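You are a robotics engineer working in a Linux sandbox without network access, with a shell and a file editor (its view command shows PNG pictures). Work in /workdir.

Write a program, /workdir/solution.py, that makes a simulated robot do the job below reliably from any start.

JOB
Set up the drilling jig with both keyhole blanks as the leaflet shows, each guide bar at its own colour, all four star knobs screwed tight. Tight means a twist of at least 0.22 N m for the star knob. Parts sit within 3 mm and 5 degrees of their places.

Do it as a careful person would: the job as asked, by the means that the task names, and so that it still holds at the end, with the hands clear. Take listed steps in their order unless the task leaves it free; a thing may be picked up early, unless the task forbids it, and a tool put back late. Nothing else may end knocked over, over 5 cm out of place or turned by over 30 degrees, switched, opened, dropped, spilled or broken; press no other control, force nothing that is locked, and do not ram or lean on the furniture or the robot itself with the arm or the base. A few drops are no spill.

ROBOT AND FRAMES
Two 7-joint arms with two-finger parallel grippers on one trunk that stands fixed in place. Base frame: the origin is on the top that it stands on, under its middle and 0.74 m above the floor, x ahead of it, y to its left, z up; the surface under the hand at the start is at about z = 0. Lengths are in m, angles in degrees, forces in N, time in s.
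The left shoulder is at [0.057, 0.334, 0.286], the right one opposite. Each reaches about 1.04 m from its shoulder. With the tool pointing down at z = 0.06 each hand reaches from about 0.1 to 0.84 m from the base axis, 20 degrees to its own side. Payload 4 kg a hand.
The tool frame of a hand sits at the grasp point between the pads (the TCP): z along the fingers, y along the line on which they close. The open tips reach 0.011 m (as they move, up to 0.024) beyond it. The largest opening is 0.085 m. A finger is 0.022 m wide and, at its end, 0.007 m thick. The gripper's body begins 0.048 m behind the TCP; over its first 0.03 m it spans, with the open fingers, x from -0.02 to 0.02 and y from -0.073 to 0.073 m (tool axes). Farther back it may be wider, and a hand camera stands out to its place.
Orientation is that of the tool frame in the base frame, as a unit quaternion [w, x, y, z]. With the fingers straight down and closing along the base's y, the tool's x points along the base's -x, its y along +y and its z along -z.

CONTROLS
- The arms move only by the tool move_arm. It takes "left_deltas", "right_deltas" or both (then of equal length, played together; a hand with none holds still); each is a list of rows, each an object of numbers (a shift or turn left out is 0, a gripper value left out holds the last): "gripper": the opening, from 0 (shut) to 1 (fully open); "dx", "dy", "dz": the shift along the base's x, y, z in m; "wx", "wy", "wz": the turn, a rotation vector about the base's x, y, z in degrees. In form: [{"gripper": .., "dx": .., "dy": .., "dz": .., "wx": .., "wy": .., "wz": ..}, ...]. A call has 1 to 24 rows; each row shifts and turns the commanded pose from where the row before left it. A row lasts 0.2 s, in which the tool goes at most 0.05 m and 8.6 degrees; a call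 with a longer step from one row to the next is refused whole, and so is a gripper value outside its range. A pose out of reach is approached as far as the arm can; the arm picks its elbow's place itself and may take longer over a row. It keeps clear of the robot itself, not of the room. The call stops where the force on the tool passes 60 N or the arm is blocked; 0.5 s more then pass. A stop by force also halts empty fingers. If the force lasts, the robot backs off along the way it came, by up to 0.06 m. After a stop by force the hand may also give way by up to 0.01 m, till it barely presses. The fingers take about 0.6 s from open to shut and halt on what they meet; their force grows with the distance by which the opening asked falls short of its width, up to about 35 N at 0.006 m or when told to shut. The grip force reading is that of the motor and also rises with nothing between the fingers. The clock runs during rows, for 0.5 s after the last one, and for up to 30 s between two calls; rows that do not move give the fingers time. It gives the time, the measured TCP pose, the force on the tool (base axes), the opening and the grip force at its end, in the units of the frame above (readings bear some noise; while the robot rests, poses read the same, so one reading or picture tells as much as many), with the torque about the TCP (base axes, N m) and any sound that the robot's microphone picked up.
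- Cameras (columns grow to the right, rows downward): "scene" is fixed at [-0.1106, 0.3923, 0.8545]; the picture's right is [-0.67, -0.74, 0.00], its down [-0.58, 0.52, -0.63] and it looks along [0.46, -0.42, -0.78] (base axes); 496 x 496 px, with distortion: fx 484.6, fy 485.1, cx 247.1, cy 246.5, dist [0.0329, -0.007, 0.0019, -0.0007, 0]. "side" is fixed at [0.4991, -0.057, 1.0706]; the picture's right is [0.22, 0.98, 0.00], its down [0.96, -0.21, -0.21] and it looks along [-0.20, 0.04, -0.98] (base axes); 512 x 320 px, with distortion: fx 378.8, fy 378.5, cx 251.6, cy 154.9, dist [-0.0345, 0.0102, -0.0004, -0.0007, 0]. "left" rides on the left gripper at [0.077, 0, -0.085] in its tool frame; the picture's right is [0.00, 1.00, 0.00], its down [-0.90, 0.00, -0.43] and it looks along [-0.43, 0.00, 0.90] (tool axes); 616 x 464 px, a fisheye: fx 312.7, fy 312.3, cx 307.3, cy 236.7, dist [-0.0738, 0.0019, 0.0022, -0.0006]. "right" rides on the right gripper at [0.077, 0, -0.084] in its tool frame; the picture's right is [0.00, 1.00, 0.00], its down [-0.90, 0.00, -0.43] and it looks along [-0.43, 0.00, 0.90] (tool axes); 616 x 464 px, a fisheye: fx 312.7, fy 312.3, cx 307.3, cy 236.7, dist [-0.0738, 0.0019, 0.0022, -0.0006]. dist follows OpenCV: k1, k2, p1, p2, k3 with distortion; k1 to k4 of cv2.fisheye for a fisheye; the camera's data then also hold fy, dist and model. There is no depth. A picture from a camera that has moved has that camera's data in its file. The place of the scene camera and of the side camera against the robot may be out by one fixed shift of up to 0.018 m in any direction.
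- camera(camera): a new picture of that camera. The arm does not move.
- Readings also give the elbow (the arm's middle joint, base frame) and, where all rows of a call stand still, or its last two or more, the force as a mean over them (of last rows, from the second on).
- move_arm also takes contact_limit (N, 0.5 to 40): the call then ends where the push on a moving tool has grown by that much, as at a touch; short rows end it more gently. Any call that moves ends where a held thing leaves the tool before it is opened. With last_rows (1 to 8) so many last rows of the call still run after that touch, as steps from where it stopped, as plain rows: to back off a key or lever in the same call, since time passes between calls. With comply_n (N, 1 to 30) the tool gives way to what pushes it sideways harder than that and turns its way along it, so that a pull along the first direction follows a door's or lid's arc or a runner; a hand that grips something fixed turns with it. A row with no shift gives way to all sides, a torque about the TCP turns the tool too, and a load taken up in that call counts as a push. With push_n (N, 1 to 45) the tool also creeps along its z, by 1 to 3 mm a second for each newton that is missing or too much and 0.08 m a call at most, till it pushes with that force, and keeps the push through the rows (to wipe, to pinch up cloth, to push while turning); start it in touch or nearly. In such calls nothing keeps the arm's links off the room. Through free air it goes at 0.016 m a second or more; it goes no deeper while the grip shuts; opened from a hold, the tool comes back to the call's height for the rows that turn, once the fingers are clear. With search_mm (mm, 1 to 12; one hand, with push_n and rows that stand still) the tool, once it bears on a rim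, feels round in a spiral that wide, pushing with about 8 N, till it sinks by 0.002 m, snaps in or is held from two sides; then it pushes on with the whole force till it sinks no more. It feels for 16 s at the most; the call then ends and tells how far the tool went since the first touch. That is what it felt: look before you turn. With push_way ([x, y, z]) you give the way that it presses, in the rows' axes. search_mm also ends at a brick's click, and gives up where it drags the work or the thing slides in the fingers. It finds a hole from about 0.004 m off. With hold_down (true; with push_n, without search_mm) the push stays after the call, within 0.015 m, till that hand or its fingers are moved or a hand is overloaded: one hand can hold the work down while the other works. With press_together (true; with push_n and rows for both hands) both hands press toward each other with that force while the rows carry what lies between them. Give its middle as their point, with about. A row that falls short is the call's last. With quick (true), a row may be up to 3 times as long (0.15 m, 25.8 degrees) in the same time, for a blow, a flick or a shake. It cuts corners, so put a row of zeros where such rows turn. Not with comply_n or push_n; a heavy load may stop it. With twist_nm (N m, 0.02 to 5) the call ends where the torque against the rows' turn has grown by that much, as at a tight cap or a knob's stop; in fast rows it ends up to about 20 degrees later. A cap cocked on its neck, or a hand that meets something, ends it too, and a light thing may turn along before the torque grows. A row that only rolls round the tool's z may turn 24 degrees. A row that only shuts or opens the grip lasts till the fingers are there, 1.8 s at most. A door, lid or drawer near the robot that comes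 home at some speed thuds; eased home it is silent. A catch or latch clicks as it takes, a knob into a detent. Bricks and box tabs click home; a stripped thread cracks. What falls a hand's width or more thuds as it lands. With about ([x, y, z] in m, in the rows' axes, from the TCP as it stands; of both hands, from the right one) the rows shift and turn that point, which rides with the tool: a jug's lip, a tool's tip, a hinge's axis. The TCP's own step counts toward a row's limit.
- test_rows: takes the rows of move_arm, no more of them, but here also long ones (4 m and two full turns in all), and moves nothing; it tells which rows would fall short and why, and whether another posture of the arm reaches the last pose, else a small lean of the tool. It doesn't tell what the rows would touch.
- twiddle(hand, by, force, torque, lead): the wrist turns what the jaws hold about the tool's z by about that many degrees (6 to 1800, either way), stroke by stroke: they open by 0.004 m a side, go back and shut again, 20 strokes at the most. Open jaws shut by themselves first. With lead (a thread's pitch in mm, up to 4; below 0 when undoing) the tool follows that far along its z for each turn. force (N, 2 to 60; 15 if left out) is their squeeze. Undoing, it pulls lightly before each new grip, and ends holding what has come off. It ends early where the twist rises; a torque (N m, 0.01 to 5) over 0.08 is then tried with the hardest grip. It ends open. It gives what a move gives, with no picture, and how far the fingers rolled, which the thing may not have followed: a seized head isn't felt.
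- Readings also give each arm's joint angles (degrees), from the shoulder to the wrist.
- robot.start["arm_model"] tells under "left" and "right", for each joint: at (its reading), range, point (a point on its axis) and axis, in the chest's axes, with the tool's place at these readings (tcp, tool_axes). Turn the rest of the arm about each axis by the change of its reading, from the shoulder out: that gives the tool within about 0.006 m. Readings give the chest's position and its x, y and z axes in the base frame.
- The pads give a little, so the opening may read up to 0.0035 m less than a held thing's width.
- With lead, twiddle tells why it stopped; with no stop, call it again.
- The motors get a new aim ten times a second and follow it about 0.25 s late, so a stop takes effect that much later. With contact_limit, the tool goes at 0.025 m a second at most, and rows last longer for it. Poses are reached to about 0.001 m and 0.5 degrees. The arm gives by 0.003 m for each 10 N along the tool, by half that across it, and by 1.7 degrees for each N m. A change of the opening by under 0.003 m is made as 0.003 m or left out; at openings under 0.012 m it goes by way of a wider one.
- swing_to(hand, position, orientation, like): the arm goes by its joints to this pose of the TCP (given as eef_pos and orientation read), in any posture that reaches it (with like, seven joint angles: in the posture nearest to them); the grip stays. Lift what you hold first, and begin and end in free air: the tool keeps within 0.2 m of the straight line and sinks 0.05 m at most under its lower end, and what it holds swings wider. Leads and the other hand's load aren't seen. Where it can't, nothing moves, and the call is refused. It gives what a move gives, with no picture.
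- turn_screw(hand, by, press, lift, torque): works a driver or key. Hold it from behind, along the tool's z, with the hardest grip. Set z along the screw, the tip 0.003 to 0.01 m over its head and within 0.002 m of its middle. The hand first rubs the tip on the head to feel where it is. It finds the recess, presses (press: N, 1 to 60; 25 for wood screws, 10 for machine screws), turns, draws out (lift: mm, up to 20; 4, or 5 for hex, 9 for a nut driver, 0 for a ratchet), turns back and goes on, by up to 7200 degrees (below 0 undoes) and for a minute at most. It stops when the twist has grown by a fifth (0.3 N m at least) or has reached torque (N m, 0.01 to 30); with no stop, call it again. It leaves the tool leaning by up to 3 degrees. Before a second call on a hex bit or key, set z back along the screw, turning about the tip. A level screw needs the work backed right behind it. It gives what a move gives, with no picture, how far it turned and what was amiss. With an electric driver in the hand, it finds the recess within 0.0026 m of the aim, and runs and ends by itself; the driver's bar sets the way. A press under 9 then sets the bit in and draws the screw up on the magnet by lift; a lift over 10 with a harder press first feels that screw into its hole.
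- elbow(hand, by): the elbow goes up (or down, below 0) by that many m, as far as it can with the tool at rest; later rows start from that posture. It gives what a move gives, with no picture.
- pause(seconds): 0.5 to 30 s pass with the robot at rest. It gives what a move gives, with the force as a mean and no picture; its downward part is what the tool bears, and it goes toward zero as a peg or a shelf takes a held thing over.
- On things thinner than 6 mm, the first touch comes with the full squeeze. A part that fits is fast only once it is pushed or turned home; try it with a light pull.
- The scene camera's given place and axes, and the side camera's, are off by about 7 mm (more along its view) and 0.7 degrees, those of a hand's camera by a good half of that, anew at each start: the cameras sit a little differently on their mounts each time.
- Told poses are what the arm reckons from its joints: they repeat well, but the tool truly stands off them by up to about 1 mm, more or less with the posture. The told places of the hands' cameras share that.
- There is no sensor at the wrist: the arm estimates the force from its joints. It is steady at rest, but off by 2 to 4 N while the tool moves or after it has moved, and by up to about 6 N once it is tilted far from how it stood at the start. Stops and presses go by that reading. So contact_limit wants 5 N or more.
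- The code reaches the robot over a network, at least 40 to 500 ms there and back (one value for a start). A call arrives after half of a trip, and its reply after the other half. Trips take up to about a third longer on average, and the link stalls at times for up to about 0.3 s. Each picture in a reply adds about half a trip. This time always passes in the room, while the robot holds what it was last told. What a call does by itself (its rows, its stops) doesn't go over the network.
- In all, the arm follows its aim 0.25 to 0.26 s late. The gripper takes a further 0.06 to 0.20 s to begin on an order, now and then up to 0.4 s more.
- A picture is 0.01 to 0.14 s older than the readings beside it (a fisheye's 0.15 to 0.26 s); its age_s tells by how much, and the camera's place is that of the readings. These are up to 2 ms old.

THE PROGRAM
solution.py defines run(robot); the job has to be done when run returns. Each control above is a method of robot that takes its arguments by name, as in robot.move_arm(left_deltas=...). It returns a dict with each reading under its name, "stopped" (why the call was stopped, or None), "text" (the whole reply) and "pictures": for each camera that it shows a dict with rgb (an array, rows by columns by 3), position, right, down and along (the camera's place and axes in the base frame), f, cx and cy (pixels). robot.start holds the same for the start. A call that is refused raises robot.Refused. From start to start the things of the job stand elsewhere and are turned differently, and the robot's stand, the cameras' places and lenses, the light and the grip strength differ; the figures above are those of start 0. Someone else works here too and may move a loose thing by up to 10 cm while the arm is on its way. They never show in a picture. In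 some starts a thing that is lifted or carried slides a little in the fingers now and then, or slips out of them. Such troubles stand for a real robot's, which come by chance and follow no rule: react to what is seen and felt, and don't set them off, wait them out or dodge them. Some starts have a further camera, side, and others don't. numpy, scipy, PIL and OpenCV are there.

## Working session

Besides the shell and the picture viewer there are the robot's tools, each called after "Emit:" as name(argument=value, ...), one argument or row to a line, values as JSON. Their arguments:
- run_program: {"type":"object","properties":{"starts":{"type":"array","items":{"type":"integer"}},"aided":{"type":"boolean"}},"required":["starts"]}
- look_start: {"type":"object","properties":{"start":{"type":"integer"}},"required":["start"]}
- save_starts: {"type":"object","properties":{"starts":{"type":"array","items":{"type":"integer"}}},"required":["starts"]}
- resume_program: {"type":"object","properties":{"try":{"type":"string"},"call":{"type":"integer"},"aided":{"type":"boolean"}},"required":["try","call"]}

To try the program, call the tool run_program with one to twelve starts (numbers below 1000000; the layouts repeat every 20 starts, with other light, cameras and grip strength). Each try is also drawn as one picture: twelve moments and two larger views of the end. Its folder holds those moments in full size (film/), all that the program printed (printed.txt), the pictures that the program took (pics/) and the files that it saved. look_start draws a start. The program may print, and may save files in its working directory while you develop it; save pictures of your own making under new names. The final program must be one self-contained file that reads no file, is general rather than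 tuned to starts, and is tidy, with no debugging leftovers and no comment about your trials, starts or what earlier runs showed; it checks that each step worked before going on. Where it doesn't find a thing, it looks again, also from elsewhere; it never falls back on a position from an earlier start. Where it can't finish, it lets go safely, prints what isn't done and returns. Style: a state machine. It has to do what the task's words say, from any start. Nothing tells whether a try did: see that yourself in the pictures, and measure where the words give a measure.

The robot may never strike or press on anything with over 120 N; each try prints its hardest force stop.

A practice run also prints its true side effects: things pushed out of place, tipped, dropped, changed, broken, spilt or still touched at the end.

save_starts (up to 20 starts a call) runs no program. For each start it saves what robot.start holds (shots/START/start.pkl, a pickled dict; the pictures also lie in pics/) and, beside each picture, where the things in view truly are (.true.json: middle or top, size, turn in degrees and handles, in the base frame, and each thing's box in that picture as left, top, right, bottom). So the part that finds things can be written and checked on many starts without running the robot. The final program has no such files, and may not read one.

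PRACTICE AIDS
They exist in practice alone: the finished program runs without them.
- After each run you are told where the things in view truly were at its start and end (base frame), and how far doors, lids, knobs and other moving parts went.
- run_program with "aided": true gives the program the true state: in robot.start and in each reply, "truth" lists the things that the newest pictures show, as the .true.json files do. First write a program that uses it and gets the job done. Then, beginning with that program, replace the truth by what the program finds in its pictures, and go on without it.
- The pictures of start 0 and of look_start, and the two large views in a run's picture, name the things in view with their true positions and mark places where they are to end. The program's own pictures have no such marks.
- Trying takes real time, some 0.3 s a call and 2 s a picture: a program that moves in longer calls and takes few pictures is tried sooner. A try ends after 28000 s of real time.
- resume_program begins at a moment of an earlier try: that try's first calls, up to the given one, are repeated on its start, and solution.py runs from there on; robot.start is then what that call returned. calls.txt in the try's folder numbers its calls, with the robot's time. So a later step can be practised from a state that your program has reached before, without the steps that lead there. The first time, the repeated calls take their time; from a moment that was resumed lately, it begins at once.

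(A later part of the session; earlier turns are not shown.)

View /tmp/a.png

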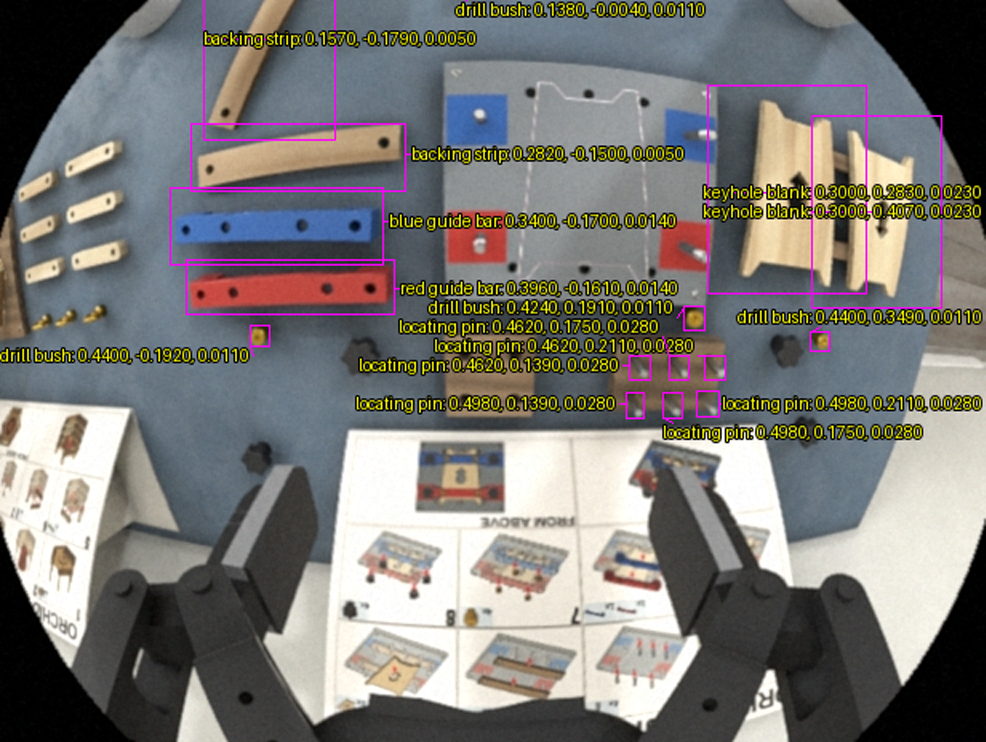

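```bash
mkdir -p /workdir/dev; cd /workdir; cat > dev/base0.py <<'E'
import numpy as np, cv2, pickle
from scipy.spatial.transform import Rotation as Rot
def quatR(q): return Rot.from_quat([q[1],q[2],q[3],q[0]]).as_matrix()
def rz(d): return Rot.from_euler('z',d,degrees=True).as_matrix()
def ry(d): return Rot.from_euler('y',d,degrees=True).as_matrix()
def rx(d): return Rot.from_euler('x',d,degrees=True).as_matrix()
DOWN=np.diag([-1.,1,-1])
class B:
    def __init__(s,robot): s.r=robot; s.st=robot.start; s.n=0
    def pose(s,h): return np.array(s.st[h+'_eef_pos']),quatR(s.st[h+'_orientation'])
    def go(s,h,p,R,grip=None,step=0.045,**kw):
        p0,R0=s.pose(h); d=np.array(p)-p0; w=Rot.from_matrix(R@R0.T).as_rotvec(degrees=True)
        n=int(max(1,np.ceil(np.linalg.norm(d)/step),np.ceil(np.linalg.norm(w)/8)))
        row=dict(zip('dx dy dz wx wy wz'.split(),map(float,np.r_[d/n,w/n])))
        if grip is not None: row['gripper']=grip
        while n>0:
            k=min(n,24); n-=k
            s.st=s.r.move_arm(**{h+'_deltas':[row]*k},**kw)
            if s.st['stopped']: print('stopped',s.st['stopped']); break
        p1,R1=s.pose(h)
        print(h,'t',s.st['clock'],'err',np.round((p1-p)*1e3,1),np.round(Rot.from_matrix(R1@R.T).as_rotvec(degrees=True),2),list(s.st.get('pictures',{}).keys()),s.st[h+'_joint angles'])
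    def pic(s,h,name):
        r=s.r.camera(camera=h); p=r['pictures'][h]
        pickle.dump((p,{k:v for k,v in r.items() if k!='pictures'}),open(f'{name}.pkl','wb')); return p
    def camgo(s,h,c,R):
        s.go(h,np.array(c)-R@np.array([0.077,0,-0.085]),R)
E
cat dev/base0.py > solution.py; cat >> solution.py <<'E'
def run(robot):
    b=B(robot)
    b.go('left',[0.35,0.5,0.3],DOWN)
    print(b.st['text'])
    b.go('right',[0.35,0.0,0.3],DOWN); b.pic('right','top')
    R=ry(-20)@DOWN
    for i,(y,x,z) in enumerate([(0.0,0.42,0.28),(0.1,0.44,0.28),(-0.08,0.44,0.28)]):
        b.camgo('right',[x,y,z],R); b.pic('right',f'l{i}')
E
```

```text
(no output)
```

Emit:
run_program(
  starts=[0],
)

```text
start 0: the program ran to its end; ended at 9 s after 9 calls; force stops 0; side effects: none; picture: runs/003_start0/film.png
truly, at the start (base frame, m): locating pin middle [0.462, 0.111, 0.028], turned -90.0 degrees; locating pin middle [0.462, 0.075, 0.028], turned -90.0 degrees; locating pin middle [0.462, 0.039, 0.028], turned -90.0 degrees; locating pin middle [0.498, 0.111, 0.028], turned -90.0 degrees; locating pin middle [0.498, 0.075, 0.028], turned -90.0 degrees; locating pin middle [0.498, 0.039, 0.028], turned -90.0 degrees; backing strip middle [0.209, -0.243, 0.005], turned 91.0 degrees; keyhole blank middle [0.3, 0.183, 0.023], turned -90.0 degrees; blue guide bar middle [0.342, -0.25, 0.014], turned -90.0 degrees; drill bush middle [0.414, 0.299, 0.011], turned -158.0 degrees; drill bush middle [0.437, -0.312, 0.011], turned 65.0 degrees; backing strip middle [0.27, -0.265, 0.005], turned -89.0 degrees; keyhole blank middle [0.3, 0.307, 0.023], turned 90.0 degrees; red guide bar middle [0.39, -0.255, 0.014], turned -90.0 degrees; drill bush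 middle [0.304, -0.213, 0.011], turned -100.0 degrees; drill bush middle [0.561, -0.274, 0.011], turned 125.0 degrees
truly, at the end (base frame, m): locating pin middle [0.462, 0.111, 0.028], turned -90.0 degrees; locating pin middle [0.462, 0.075, 0.028], turned -90.0 degrees; locating pin middle [0.462, 0.039, 0.028], turned -90.0 degrees; locating pin middle [0.498, 0.111, 0.028], turned -90.0 degrees; locating pin middle [0.498, 0.075, 0.028], turned -90.0 degrees; locating pin middle [0.498, 0.039, 0.028], turned -90.0 degrees; backing strip middle [0.209, -0.243, 0.005], turned 91.0 degrees; keyhole blank middle [0.3, 0.183, 0.023], turned -90.0 degrees; blue guide bar middle [0.342, -0.25, 0.014], turned -90.0 degrees; drill bush middle [0.414, 0.299, 0.011], turned -158.0 degrees; drill bush middle [0.437, -0.312, 0.011], turned 65.0 degrees; backing strip middle [0.27, -0.265, 0.005], turned -89.0 degrees; keyhole blank middle [0.3, 0.307, 0.023], turned 90.0 degrees; red guide bar middle [0.39, -0.255, 0.014], turned -90.0 degrees; drill bush middle [0.304, -0.213, 0.011], turned -100.0 degrees; drill bush middle [0.561, -0.274, 0.011], turned 125.0 degrees
left t 2.6 err [ 0.4 -0.5  0.2] [0. 0. 0.] [] [-88.1, 42.4, -103.8, 101.1, 40.9, 90.9, 160.5]
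clock: 2.6
left_eef_pos: [0.3504, 0.4995, 0.3002]
left_orientation: [0.0, 0.0, 1.0, 0.0]
left_wrist_force: [-1.6, -0.1, 0.0]
left_ft_torque: [0.08, -0.19, 0.08]
left_opening: 0.0853
left_grip_force: 0.1
left_joint angles: [-88.1, 42.4, -103.8, 101.1, 40.9, 90.9, 160.5]
left_elbow: [0.056, 0.6101, 0.6009]
right_eef_pos: [0.3692, -0.0725, 0.3262]
right_orientation: [-0.001, -0.001, 1.0, -0.002]
right_wrist_force: [-0.1, 0.0, -0.1]
right_ft_torque: [0.0, 0.0, -0.02]
right_opening: 0.0853
right_grip_force: 0.1
right_joint angles: [31.4, 13.5, -10.7, 87.7, 2.6, 79.2, 137.8]
right_elbow: [0.1461, -0.284, 0.695]
left joints allow a turn about the tool's z of: [40.0, -360.0]
chest position: [0.0001, -0.0, 0.2859]
chest axes: [[1.0, 0.0, 0.0], [0.0, 1.0, 0.0], [0.0, 0.0, 1.0]]
right t 3.8 err [-0.2  0.4  0.6] [-0.34  0.11  0.11] [] [39.2, 19.5, -13.5, 84.5, 4.7, 76.7, 127.1]
right t 5.7 err [ 0.6 -0.8  0.1] [ 0.38  0.3  -0.17] [] [38.7, 28.9, -5.6, 87.0, 20.5, 51.0, 125.4]
right t 7.2 err [-0.4  0.4 -0.8] [-0.02 -0.15  0.11] [] [45.8, 40.2, -6.0, 67.0, 21.9, 61.4, 121.5]
right t 9.2 err [-0.6 -0.5  1.3] [ 0.09 -0.39  0.13] [] [28.8, 24.6, -6.7, 94.4, 19.8, 45.7, 133.7]
```

```bash
cd /workdir; ls . runs/003_start0 runs/003_start0/pics; cat runs/003_start0/calls.txt | cut -c1-200
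```

```text
.:
dev
pics
runs
shots
solution.py
start0
truth.py

runs/003_start0:
calls.txt
film
film.png
l0.pkl
l1.pkl
l2.pkl
pics
printed.txt
solution.py
top.pkl

runs/003_start0/pics:
000_left.json
000_left.png
000_right.json
000_right.png
000_scene.json
000_scene.png
000_side.json
000_side.png
003_right.json
003_right.png
006_right.json
006_right.png
008_right.json
008_right.png
010_right.json
010_right.png
1 2.6 s move_arm
2 3.8 s move_arm
3 3.9 s camera
4 5.7 s move_arm
5 5.8 s camera
6 7.2 s move_arm
7 7.3 s camera
8 9.2 s move_arm
9 9.3 s camera
```

```bash
cd /workdir; python3 -c "
import cv2,numpy as np
ims=[cv2.imread(f'runs/003_start0/pics/{n:03d}_right.png')[::-1,::-1] for n in (6,8,10)]
cv2.imwrite('/tmp/a.png',cv2.resize(ims[0],None,fx=2.2,fy=2.2,interpolation=cv2.INTER_CUBIC))
"
```

```text
(no output)
```

View /tmp/a.png

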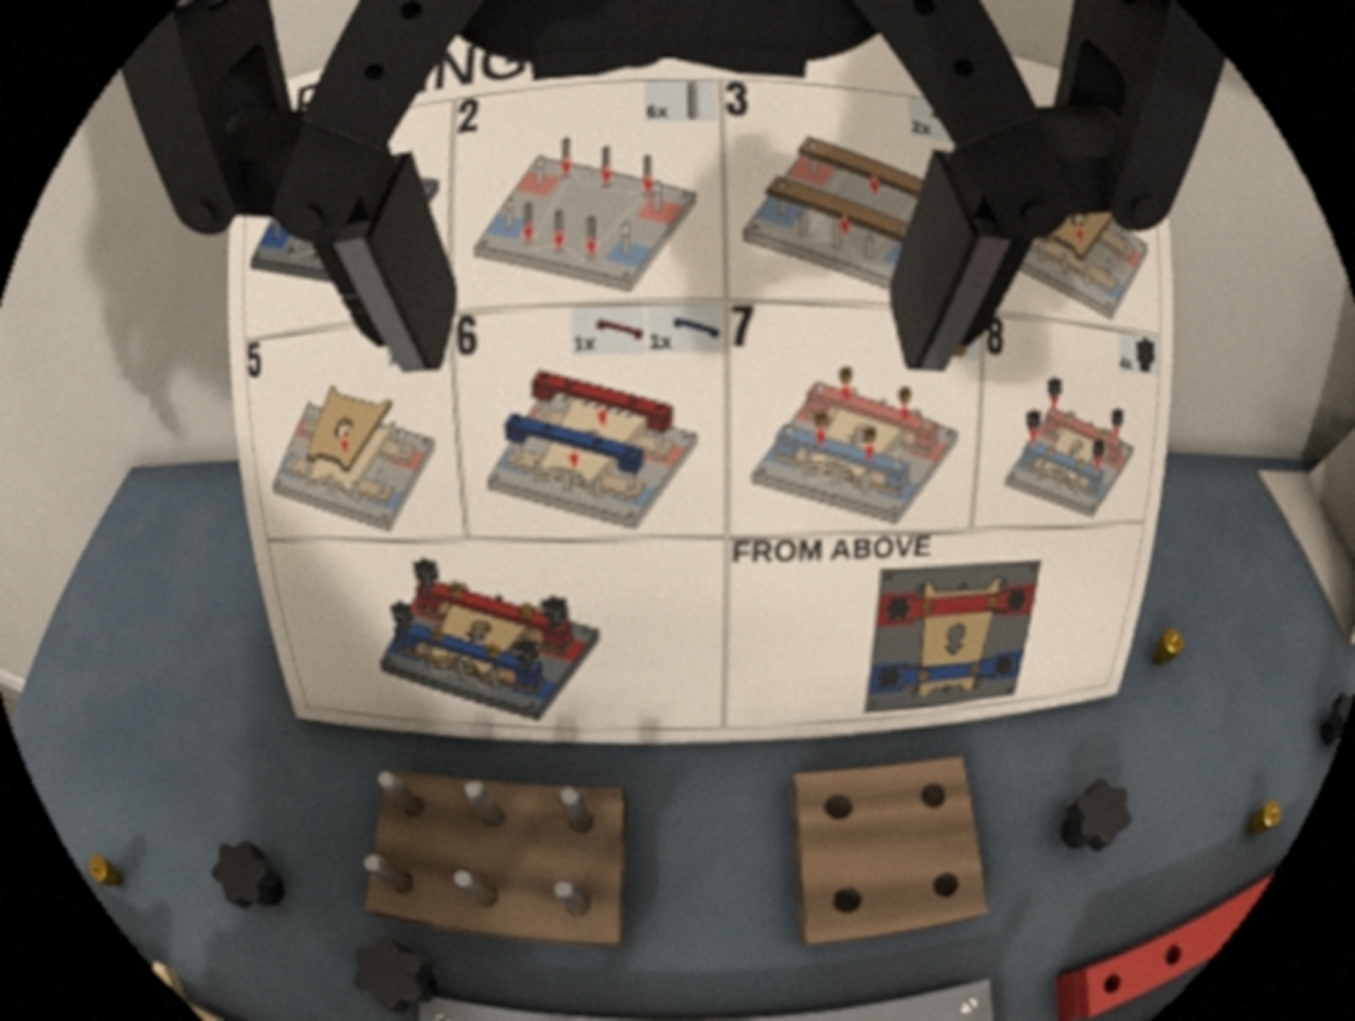

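```bash
cd /workdir; cat > dev/cam.py <<'E'
import numpy as np, cv2, pickle, json
class Cam:
    def __init__(s,p):
        s.p=p; s.rgb=p.get('rgb'); s.c=np.array(p['position'],float)
        M=np.array([p['right'],p['down'],p['along']],float); u,_,vt=np.linalg.svd(M); s.R=u@vt
        s.f=np.array([p['f'],p.get('fy',p['f'])]); s.pp=np.array([p['cx'],p['cy']]); s.k=p.get('dist',[0]*5); s.fish=p.get('model')=='fisheye'
    def proj(s,P):
        Q=(np.asarray(P,float)-s.c)@s.R.T; k=s.k
        if s.fish:
            r=np.hypot(Q[...,0],Q[...,1])+1e-12; t=np.arctan2(r,Q[...,2]); t2=t*t
            d=t*(1+t2*(k[0]+t2*(k[1]+t2*(k[2]+t2*k[3]))))
            return Q[...,:2]*(d/r)[...,None]*s.f+s.pp
        x=Q[...,0]/Q[...,2]; y=Q[...,1]/Q[...,2]; r2=x*x+y*y; g=1+r2*(k[0]+r2*(k[1]+r2*k[4]))
        return np.stack([x*g+2*k[2]*x*y+k[3]*(r2+2*x*x),y*g+k[2]*(r2+2*y*y)+2*k[3]*x*y],-1)*s.f+s.pp
    def ray(s,uv):
        m=(np.asarray(uv,float)-s.pp)/s.f; k=s.k
        d=np.linalg.norm(m,axis=-1)+1e-12; t=d.copy()
        if s.fish:
            for _ in range(12):
                t2=t*t; t=d/(1+t2*(k[0]+t2*(k[1]+t2*(k[2]+t2*k[3]))))
            v=np.concatenate([m*(np.sin(t)/d)[...,None],np.cos(t)[...,None]],-1)
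        else:
            for _ in range(8): t=d/(1+t*t*(k[0]+t*t*k[1]))
            v=np.concatenate([m*(t/d)[...,None],np.ones_like(t)[...,None]],-1); v/=np.linalg.norm(v,axis=-1,keepdims=True)
        return v@s.R
    def at(s,uv,z):
        v=s.ray(uv); return s.c+v*((z-s.c[2])/v[...,2])[...,None]
    def plane(s,o,eu,ev,nu,nv):
        u,v=np.meshgrid(np.arange(nu),np.arange(nv)); P=np.array(o)+u[...,None]*np.array(eu)+v[...,None]*np.array(ev)
        m=s.proj(P).astype(np.float32); return cv2.remap(s.rgb,m[...,0],m[...,1],cv2.INTER_CUBIC)
    def ortho(s,cx,cy,z,hx,hy,res):
        return s.plane([cx+hx,cy+hy,z],[0,-res,0],[-res,0,0],int(round(2*hy/res))+1,int(round(2*hx/res))+1)
def tri(obs):
    A=np.zeros((3,3));b=np.zeros(3)
    for c,uv in obs:
        v=c.ray(uv);M=np.eye(3)-np.outer(v,v);A+=M;b+=M@c.c
    P=np.linalg.solve(A,b); return P,[np.round(c.proj(P)-uv,1) for c,uv in obs]
def load(f):
    if f.endswith('.pkl'): return Cam(pickle.load(open(f,'rb'))[0])
    p=json.load(open(f[:-4]+'.json')); p['rgb']=cv2.imread(f)[...,::-1].copy(); return Cam(p)
def save(im,f='/tmp/a.png',k=1):
    im=np.ascontiguousarray(im[...,::-1]) if im.ndim==3 else im
    if k!=1: im=cv2.resize(im,None,fx=k,fy=k,interpolation=cv2.INTER_CUBIC)
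    cv2.imwrite(f,im)
def grid(ims,n):
    h=max(i.shape[0] for i in ims);w=max(i.shape[1] for i in ims)
    ims=[np.pad(i,((0,h-i.shape[0]+2),(0,w-i.shape[1]+2),(0,0))) for i in ims]
    while len(ims)%n: ims.append(np.zeros_like(ims[0]))
    return np.vstack([np.hstack(ims[i:i+n]) for i in range(0,len(ims),n)])
E
python3 -c "
import sys;sys.path.insert(0,'dev')
from cam import *
a=load('runs/003_start0/l0.pkl');t=load('runs/003_start0/top.pkl')
f=lambda x,y:np.array([615-x/2.2,463-y/2.2])
print(a.at(f(297,716),0),a.at(f(1118,694),0),a.at(f(722,742),0))
s=load('shots/0/pics/000_scene.png');r=load('shots/0/pics/000_right.png')
print(tri([(s,np.array([511,143])/2.4),(load('shots/0/pics/000_scene.png'),np.array([511,143])/2.4+.01),(a,f(1130,75))])[0])
print(tri([(a,f(725,303)),(r,f(757,160)),(s,np.array([372,365])/2.4)]))
print(tri([(a,f(725,303)),(r,f(588,162))]))
print(tri([(a,f(725,535)),(r,f(592,290))]))
save(t.ortho(0.3,0,0.018,0.13,0.13,0.0003))
"
```

```text
[0.54787608 0.19473976 0.        ] [ 0.55179307 -0.23519044  0.        ] [ 0.54948107 -0.01874952  0.        ]
[ 0.67936896 -0.21448984  0.27833636]
(array([ 0.70048837, -0.06648583,  0.11594357]), [array([-41.6, -11.9]), array([39.6,  0.1]), array([ 4.6, -8.7])])
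(array([ 0.63415295, -0.0176174 ,  0.16456847]), [array([-0.5, -0.7]), array([0.3, 0.4])])
(array([ 0.59280728, -0.01757814,  0.08930238]), [array([ 0.1, -0.8]), array([-0. ,  0.5])])
```

View /tmp/a.png

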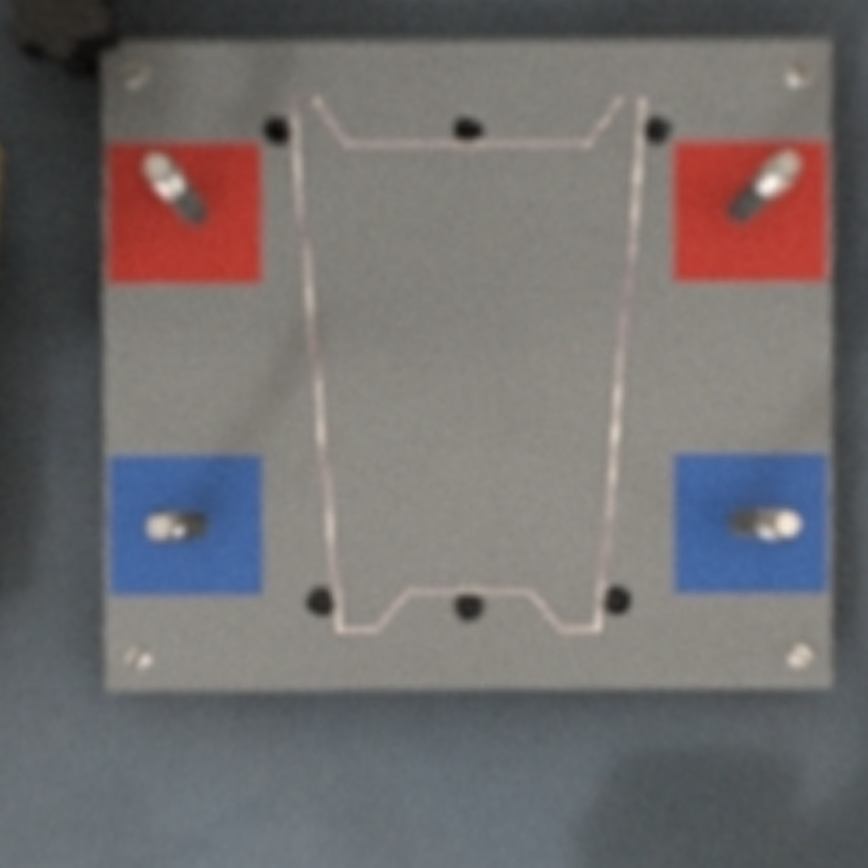

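```bash
cd /workdir; cat dev/base0.py > solution.py; cat >> solution.py <<'E'
def run(robot):
    b=B(robot)
    b.go('left',[0.35,0.55,0.3],DOWN)
    def look(name,P,dist,elev,az=0):
        # elev: camera axis angle from straight down
        R=rz(az)@ry(-(elev-25.5))@DOWN
        al=R@np.array([-0.43,0,0.903])
        b.camgo('right',np.array(P)-dist*al,R); b.pic('right',name)
    b.go('right',[0.35,0.0,0.3],DOWN)
    look('leafA',[0.615,0.09,0.13],0.17,58)
    look('leafB',[0.655,0.09,0.20],0.17,58)
    look('leafC',[0.655,-0.12,0.20],0.17,58)
    look('leafD',[0.615,-0.12,0.13],0.17,58)
    look('leafE',[0.575,-0.13,0.055],0.16,52)
    look('leafF',[0.575,0.09,0.055],0.16,52)
    look('pins',[0.48,0.075,0.03],0.17,25)
    look('plate1',[0.32,-0.01,0.02],0.21,5)
    look('plate2',[0.36,-0.09,0.03],0.16,45)
    look('plate3',[0.275,-0.09,0.03],0.16,60,40)
    look('plate4',[0.32,-0.01,0.02],0.19,25)
    look('knob1',[0.475,-0.15,0.02],0.17,5)
    look('knob2',[0.475,-0.15,0.02],0.16,55)
    look('bush1',[0.437,-0.312,0.01],0.16,5)
    look('bush2',[0.561,-0.274,0.01],0.16,60)
    look('bars1',[0.36,-0.25,0.02],0.19,5)
    look('bars2',[0.342,-0.25,0.015],0.17,62)
    look('bars3',[0.342,-0.25,0.015],0.19,55,60)
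    look('strip',[0.24,-0.25,0.015],0.19,10)
    look('blank1',[0.30,0.183,0.028],0.2,5)
    look('blank2',[0.30,0.183,0.028],0.2,55,20)
E
```

```text
(no output)
```

Emit:
run_program(
  starts=[0],
)

```text
start 0: the program ran to its end; ended at 52 s after 44 calls; force stops 0; side effects: none; picture: runs/004_start0/film.png
truly, at the start (base frame, m): locating pin middle [0.462, 0.111, 0.028], turned -90.0 degrees; locating pin middle [0.462, 0.075, 0.028], turned -90.0 degrees; locating pin middle [0.462, 0.039, 0.028], turned -90.0 degrees; locating pin middle [0.498, 0.111, 0.028], turned -90.0 degrees; locating pin middle [0.498, 0.075, 0.028], turned -90.0 degrees; locating pin middle [0.498, 0.039, 0.028], turned -90.0 degrees; backing strip middle [0.209, -0.243, 0.005], turned 91.0 degrees; keyhole blank middle [0.3, 0.183, 0.023], turned -90.0 degrees; blue guide bar middle [0.342, -0.25, 0.014], turned -90.0 degrees; drill bush middle [0.414, 0.299, 0.011], turned -158.0 degrees; drill bush middle [0.437, -0.312, 0.011], turned 65.0 degrees; backing strip middle [0.27, -0.265, 0.005], turned -89.0 degrees; keyhole blank middle [0.3, 0.307, 0.023], turned 90.0 degrees; red guide bar middle [0.39, -0.255, 0.014], turned -90.0 degrees; drill bush middle [0.304, -0.213, 0.011], turned -100.0 degrees; drill bush middle [0.561, -0.274, 0.011], turned 125.0 degrees
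truly, at the end (base frame, m): locating pin middle [0.462, 0.111, 0.028], turned -90.0 degrees; locating pin middle [0.462, 0.075, 0.028], turned -90.0 degrees; locating pin middle [0.462, 0.039, 0.028], turned -90.0 degrees; locating pin middle [0.498, 0.111, 0.028], turned -90.0 degrees; locating pin middle [0.498, 0.075, 0.028], turned -90.0 degrees; locating pin middle [0.498, 0.039, 0.028], turned -90.0 degrees; backing strip middle [0.209, -0.243, 0.005], turned 91.0 degrees; keyhole blank middle [0.3, 0.183, 0.023], turned -90.0 degrees; blue guide bar middle [0.342, -0.25, 0.014], turned -90.0 degrees; drill bush middle [0.414, 0.299, 0.011], turned -158.0 degrees; drill bush middle [0.437, -0.312, 0.011], turned 65.0 degrees; backing strip middle [0.27, -0.265, 0.005], turned -89.0 degrees; keyhole blank middle [0.3, 0.307, 0.023], turned 90.0 degrees; red guide bar middle [0.39, -0.255, 0.014], turned -90.0 degrees; drill bush middle [0.304, -0.213, 0.011], turned -100.0 degrees; drill bush middle [0.561, -0.274, 0.011], turned 125.0 degrees
left t 2.8 err [ 0.1 -0.7 -0.5] [0. 0. 0.] [] [-90.2, 45.5, -102.0, 97.0, 44.3, 93.5, 166.8]
right t 4.6 err [ 0.6 -0.8  0.1] [ 0.11 -0.23  0.  ] [] [38.9, 19.2, -13.5, 85.1, 4.6, 76.0, 127.3]
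right t 6.6 err [-0.5  0.9  0.4] [-0.05  0.34 -0.25] [] [50.7, 41.0, 1.7, 77.6, 33.7, 44.7, 109.3]
right t 8.6 err [-0.3  0.8  0.1] [-0.06 -0.13  0.22] [] [45.6, 40.6, -2.1, 65.0, 30.6, 54.7, 119.6]
right t 10.5 err [-0.7 -1.7 -0.8] [ 0.05 -0.13  0.25] [] [24.9, 23.9, -3.7, 94.8, 28.4, 35.0, 132.7]
right t 11.8 err [0.5 1.3 0.7] [ 0.03 -0.02 -0.11] [] [35.0, 25.7, 6.0, 107.0, 35.9, 22.8, 119.3]
right t 13.1 err [ 0.1  0.1 -0.2] [-0.06 -0.1  -0.25] [] [33.4, 32.1, 5.9, 111.6, 36.8, 16.0, 117.0]
right t 15.7 err [ 0.9 -1.8  0.1] [-0.05  0.15  0.22] [] [50.6, 45.6, 2.4, 81.7, 29.6, 38.6, 109.9]
right t 18.1 err [-0.7  1.7 -1. ] [-0.11  0.3   0.  ] [] [35.9, 50.2, -15.2, 70.2, 12.6, 61.8, 128.1]
right t 19.8 err [ 0.1 -0.9  1.5] [ 0.13 -0.46  0.09] [] [25.1, 40.9, -23.0, 90.5, 1.0, 65.3, 134.8]
right t 21.9 err [ 0.5  0.1 -0.4] [ 0.28  0.39 -0.3 ] [] [63.8, 24.9, 15.6, 131.8, 34.9, 14.0, 96.1]
right t 23.5 err [60.4 12.   2.9] [ -3.2    9.44 -25.86] [] [91.4, 28.1, 47.2, 144.9, 46.8, -8.8, 94.4]
right t 25.7 err [-0.4 -0.2  0.7] [-0.23 -0.04  0.12] [] [38.6, 30.6, -17.5, 109.2, 12.8, 42.5, 116.7]
right t 28.5 err [ 0.6  0.8 -0.9] [0.25 0.12 0.07] [] [7.8, 52.4, -19.8, 74.4, 7.9, 74.3, 153.9]
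right t 31.9 err [ 0.1 -1.  -0.5] [ 0.06 -0.05 -0.22] [] [66.5, 35.7, 40.9, 134.7, 33.2, -9.8, 109.5]
right t 34.8 err [-0.1 -0.1  0.9] [-0.04 -0.11 -0.23] [] [-16.3, 49.8, -30.9, 90.8, 21.6, 67.0, 158.2]
right t 37.5 err [-0.4  0.2 -0.8] [0.12 0.31 0.4 ] [] [35.4, 39.4, 34.7, 134.3, 31.6, -26.9, 133.5]
right t 40.5 err [ 0.9 -0.6 -0. ] [-0.34 -0.33  0.06] [] [-13.4, 40.4, -36.4, 104.4, 18.3, 62.8, 148.7]
right t 42.8 err [33.   0.6 12.4] [-0.33 23.29 -0.11] [] [16.9, 18.1, -5.7, 144.6, 53.9, 8.7, 105.0]
right t 44.1 err [19.1 39.8 -2.6] [ -8.45  14.37 -58.68] [] [8.7, 18.6, -14.6, 144.8, 65.4, 10.4, 94.8]
right t 46.1 err [-0.6  0.3  0.4] [ 0.24 -0.21  0.08] [] [-23.4, 31.4, -52.4, 131.2, 24.3, 45.5, 132.9]
right t 49.2 err [-0.3  0.7 -0.5] [-0.23  0.12  0.04] [] [37.5, 62.2, -45.0, 55.8, 20.4, 81.6, 109.3]
right t 51.5 err [ 0.8 -0.7  0. ] [ 0.08  0.23 -0.08] [] [71.3, 38.3, -18.6, 105.0, 62.5, 43.5, 65.7]
```

```bash
cd /workdir; python3 -c "
import sys;sys.path.insert(0,'dev')
from cam import *
up=np.array([np.cos(np.radians(61)),0,np.sin(np.radians(61))]);res=0.0003
def L(n,y,s,w=0.22,h=0.11):
    c=load(f'runs/004_start0/{n}.pkl'); o=np.array([0.593,y+w/2,0.089])+up*(s+h/2)
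    return c.plane(o,[0,-res,0],-up*res,int(w/res),int(h/res))
save(grid([L('leafB',0.09,0.125),L('leafC',-0.125,0.125),L('leafA',0.09,0.043),L('leafD',-0.125,0.043),L('leafF',0.09,-0.04),L('leafE',-0.125,-0.04)],2))
"
```

```text
(no output)
```

View /tmp/a.png

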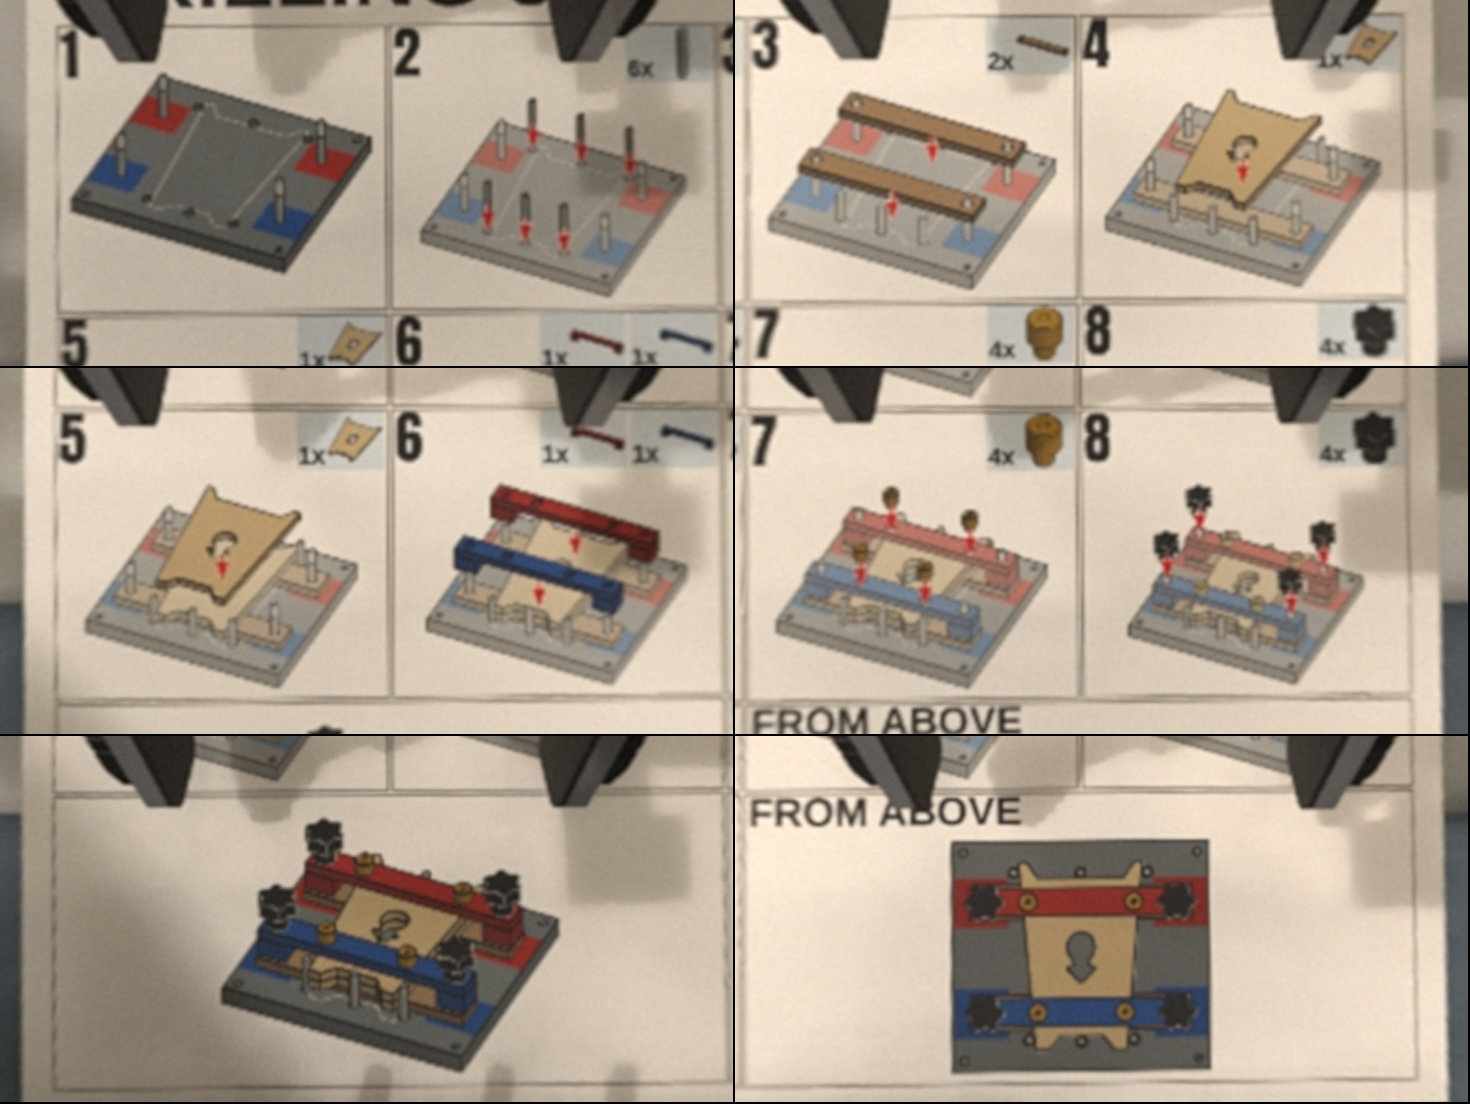

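```bash
cd /workdir; cat >> dev/cam.py <<'E'
def view(c,P,half,n=400):
    """perspective crop looking at P, up = world up / +x"""
    P=np.array(P,float); a=P-c.c; a/=np.linalg.norm(a); up=np.array([0,0,1.]) if a[2]>-0.97 else np.array([1.,0,0])
    r=np.cross(a,up); r/=np.linalg.norm(r); d=np.cross(a,r); res=2*half/n
    return c.plane(P-r*half-d*half,r*res,d*res,n,n)
E
python3 -c "
import sys;sys.path.insert(0,'dev')
from cam import *
L=lambda n:load(f'runs/004_start0/{n}.pkl')
g=lambda im:(255*(im/255.)**0.6).astype(np.uint8)
save(grid([g(view(L('knob1'),[0.475,-0.15,0.02],0.035)),g(view(L('knob2'),[0.475,-0.15,0.02],0.035)),view(L('bush1'),[0.437,-0.312,0.01],0.02),view(L('bush2'),[0.561,-0.274,0.01],0.02),
view(L('pins'),[0.48,0.075,0.03],0.07),view(L('plate2'),[0.365,-0.09,0.04],0.045),view(L('bars2'),[0.342,-0.2,0.015],0.07),view(L('blank2'),[0.30,0.2,0.02],0.12)],4))
"
```

```text
(no output)
```

View /tmp/a.png

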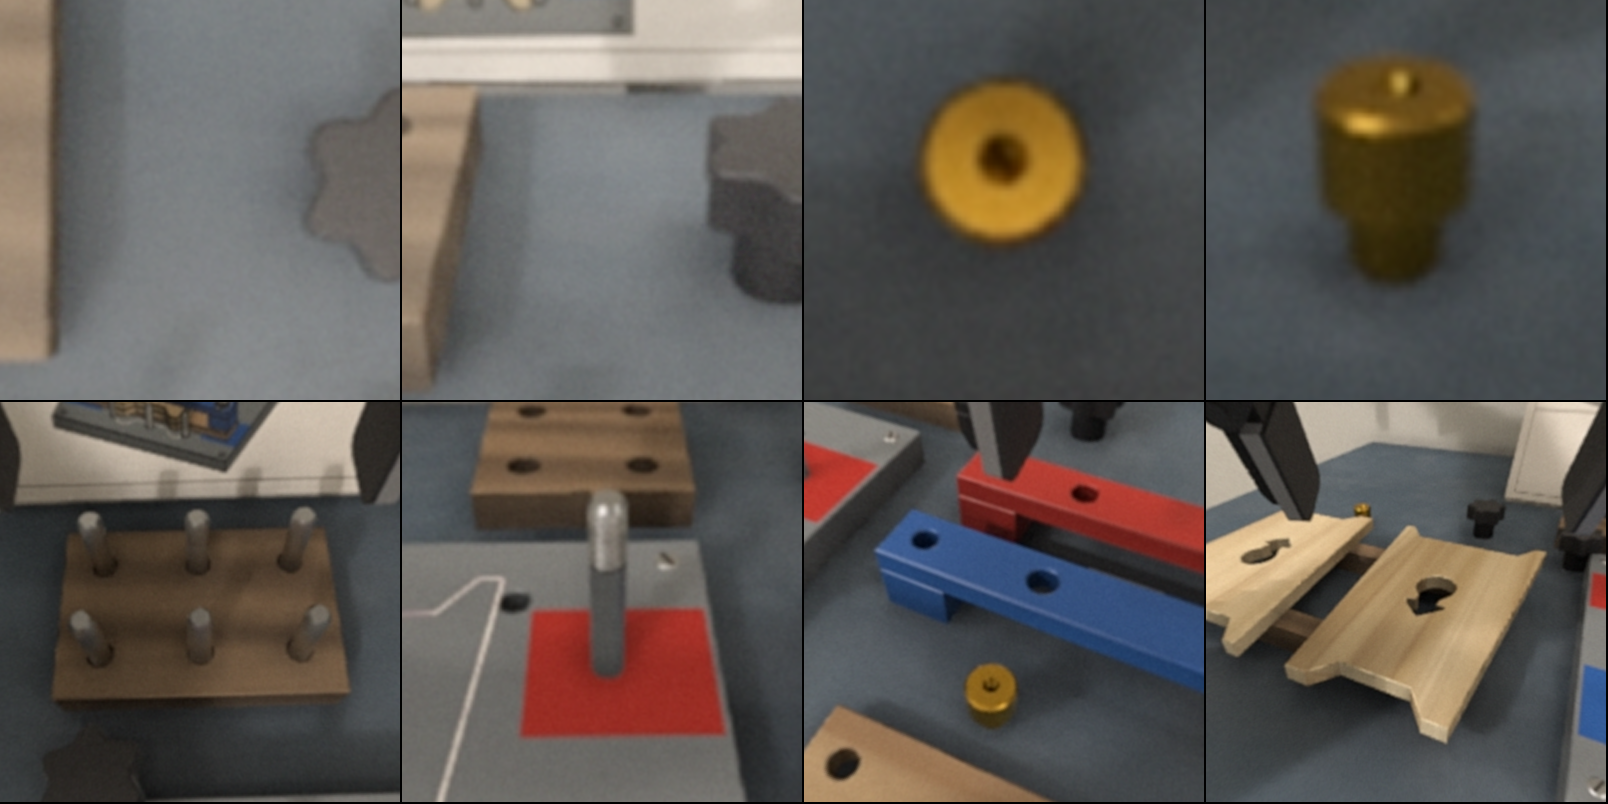

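```bash
cd /workdir; cat >> dev/cam.py <<'E'
def ogrid(c,cx,cy,z,hx,hy,res,step=0.01,gamma=1):
    im=c.ortho(cx,cy,z,hx,hy,res); im=(255*(im/255.)**gamma).astype(np.uint8); o=im.copy()
    for k in range(-int(hx/step),int(hx/step)+1):
        v=int(round((hx-k*step)/res)); cv2.line(o,(0,v),(o.shape[1],v),(0,255,0),1); cv2.putText(im,f'{k*step*1e3:.0f}',(0,v),0,0.35,(255,255,0),1)
    for k in range(-int(hy/step),int(hy/step)+1):
        u=int(round((hy-k*step)/res)); cv2.line(o,(u,0),(u,o.shape[0]),(0,255,0),1); cv2.putText(im,f'{k*step*1e3:.0f}',(u,10),0,0.35,(255,255,0),1)
    return cv2.addWeighted(im,0.8,o,0.2,0)
E
python3 -c "
import sys;sys.path.insert(0,'dev')
from cam import *
L=lambda n:load(f'runs/004_start0/{n}.pkl')
save(grid([ogrid(L('blank1'),0.3,0.183,0.028,0.09,0.065,0.0002),ogrid(L('bars1'),0.366,-0.252,0.029,0.09,0.105,0.0002)],2))
"
```

```text
(no output)
```

View /tmp/a.png

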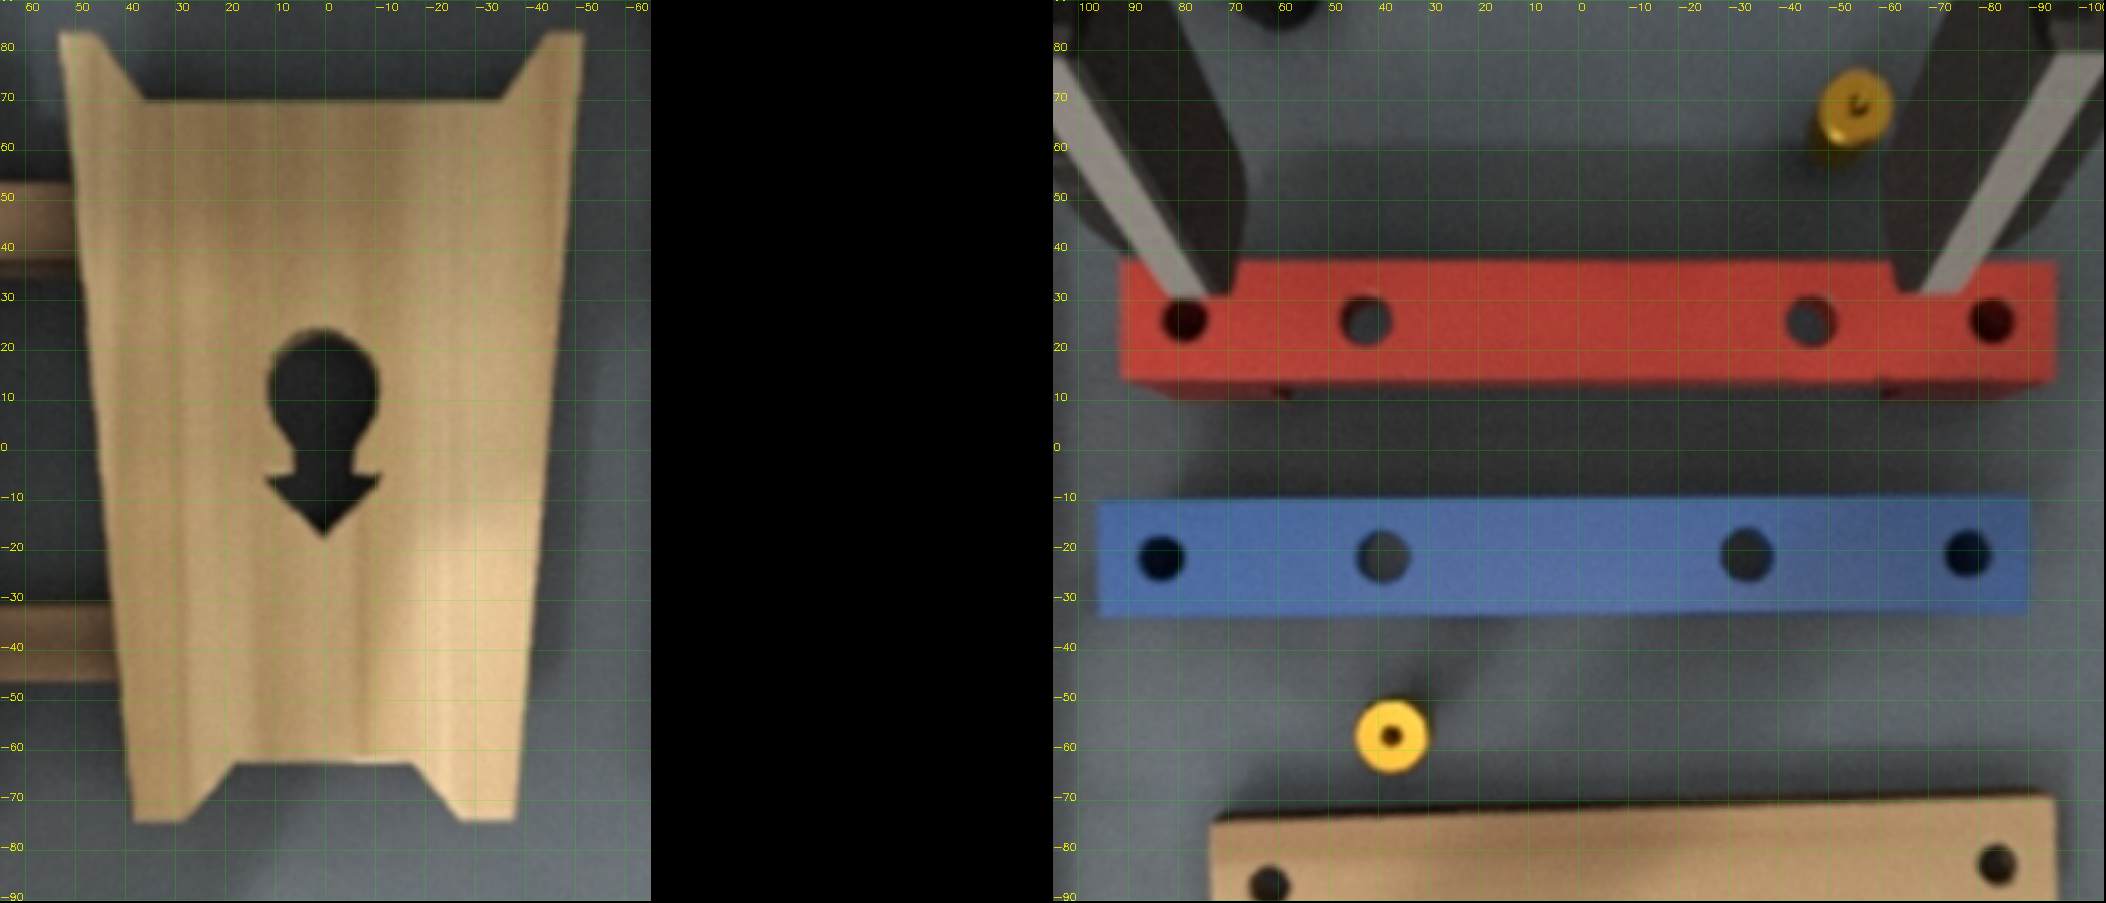

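```bash
cd /workdir; cat dev/base0.py > solution.py; cat >> solution.py <<'E'
def run(robot):
    b=B(robot); h='right'
    cmd,Rc=b.pose(h)
    def mv(d,n=1,w=(0,0,0),g=None,tag='',**kw):
        nonlocal cmd,Rc
        row=dict(zip('dx dy dz wx wy wz'.split(),map(float,np.r_[np.array(d)/n,np.array(w)/n])))
        if g is not None: row['gripper']=g
        b.st=robot.move_arm(right_deltas=[row]*n,**kw); cmd=cmd+d; Rc=Rot.from_rotvec(w,degrees=True).as_matrix()@Rc
        p,R=b.pose(h)
        print(tag,np.round(np.array(d)*1e3,1),b.st['clock'],'e',np.round((p-cmd)*1e3,1),np.round(Rot.from_matrix(R@Rc.T).as_rotvec(degrees=True),1),'z',p[2],b.st['right_wrist_force'],b.st['right_opening'],b.st['right_grip_force'],b.st['stopped'] or '')
    mv(np.array([0.17,-0.05,0.12])-cmd,8)
    mv([0,0,0])
    for d in [(0,0,-0.03),(0,0,-0.01),(0.0005,0,0),(0.0005,0,0),(0.0005,0,0),(-0.0005,0,0),(-0.0005,0,0),(-0.0005,0,0),(0,0.0005,0),(0,0.0005,0),(0,-0.0005,0),(0,-0.0005,0),(0,0,-0.005),(0,0,-0.005),(0,0,0.01),(0,0,-0.01)]:
        mv(np.array(d))
    for g in [0.8,0.6,0.5,0.4,0.3,0.2,0.15,0.1,0.05,0.0]: mv([0,0,0],g=g,tag=f'g{g}')
    for g in [0.0,0.25,0.5,1.0]:
        mv([0,0,0],g=g,tag=f'g{g}')
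        mv([0,0,0.032-cmd[2]],2)
        mv([0,0,-0.03],10,contact_limit=6,tag='touch')
        if g==0: print(b.st['text'][-900:])
        cmd,Rc=b.pose(h)
        mv([0,0,0],3); mv([0,0,0.001]);mv([0,0,0.001]); mv([0,0,0.02])
E
```

```text
(no output)
```

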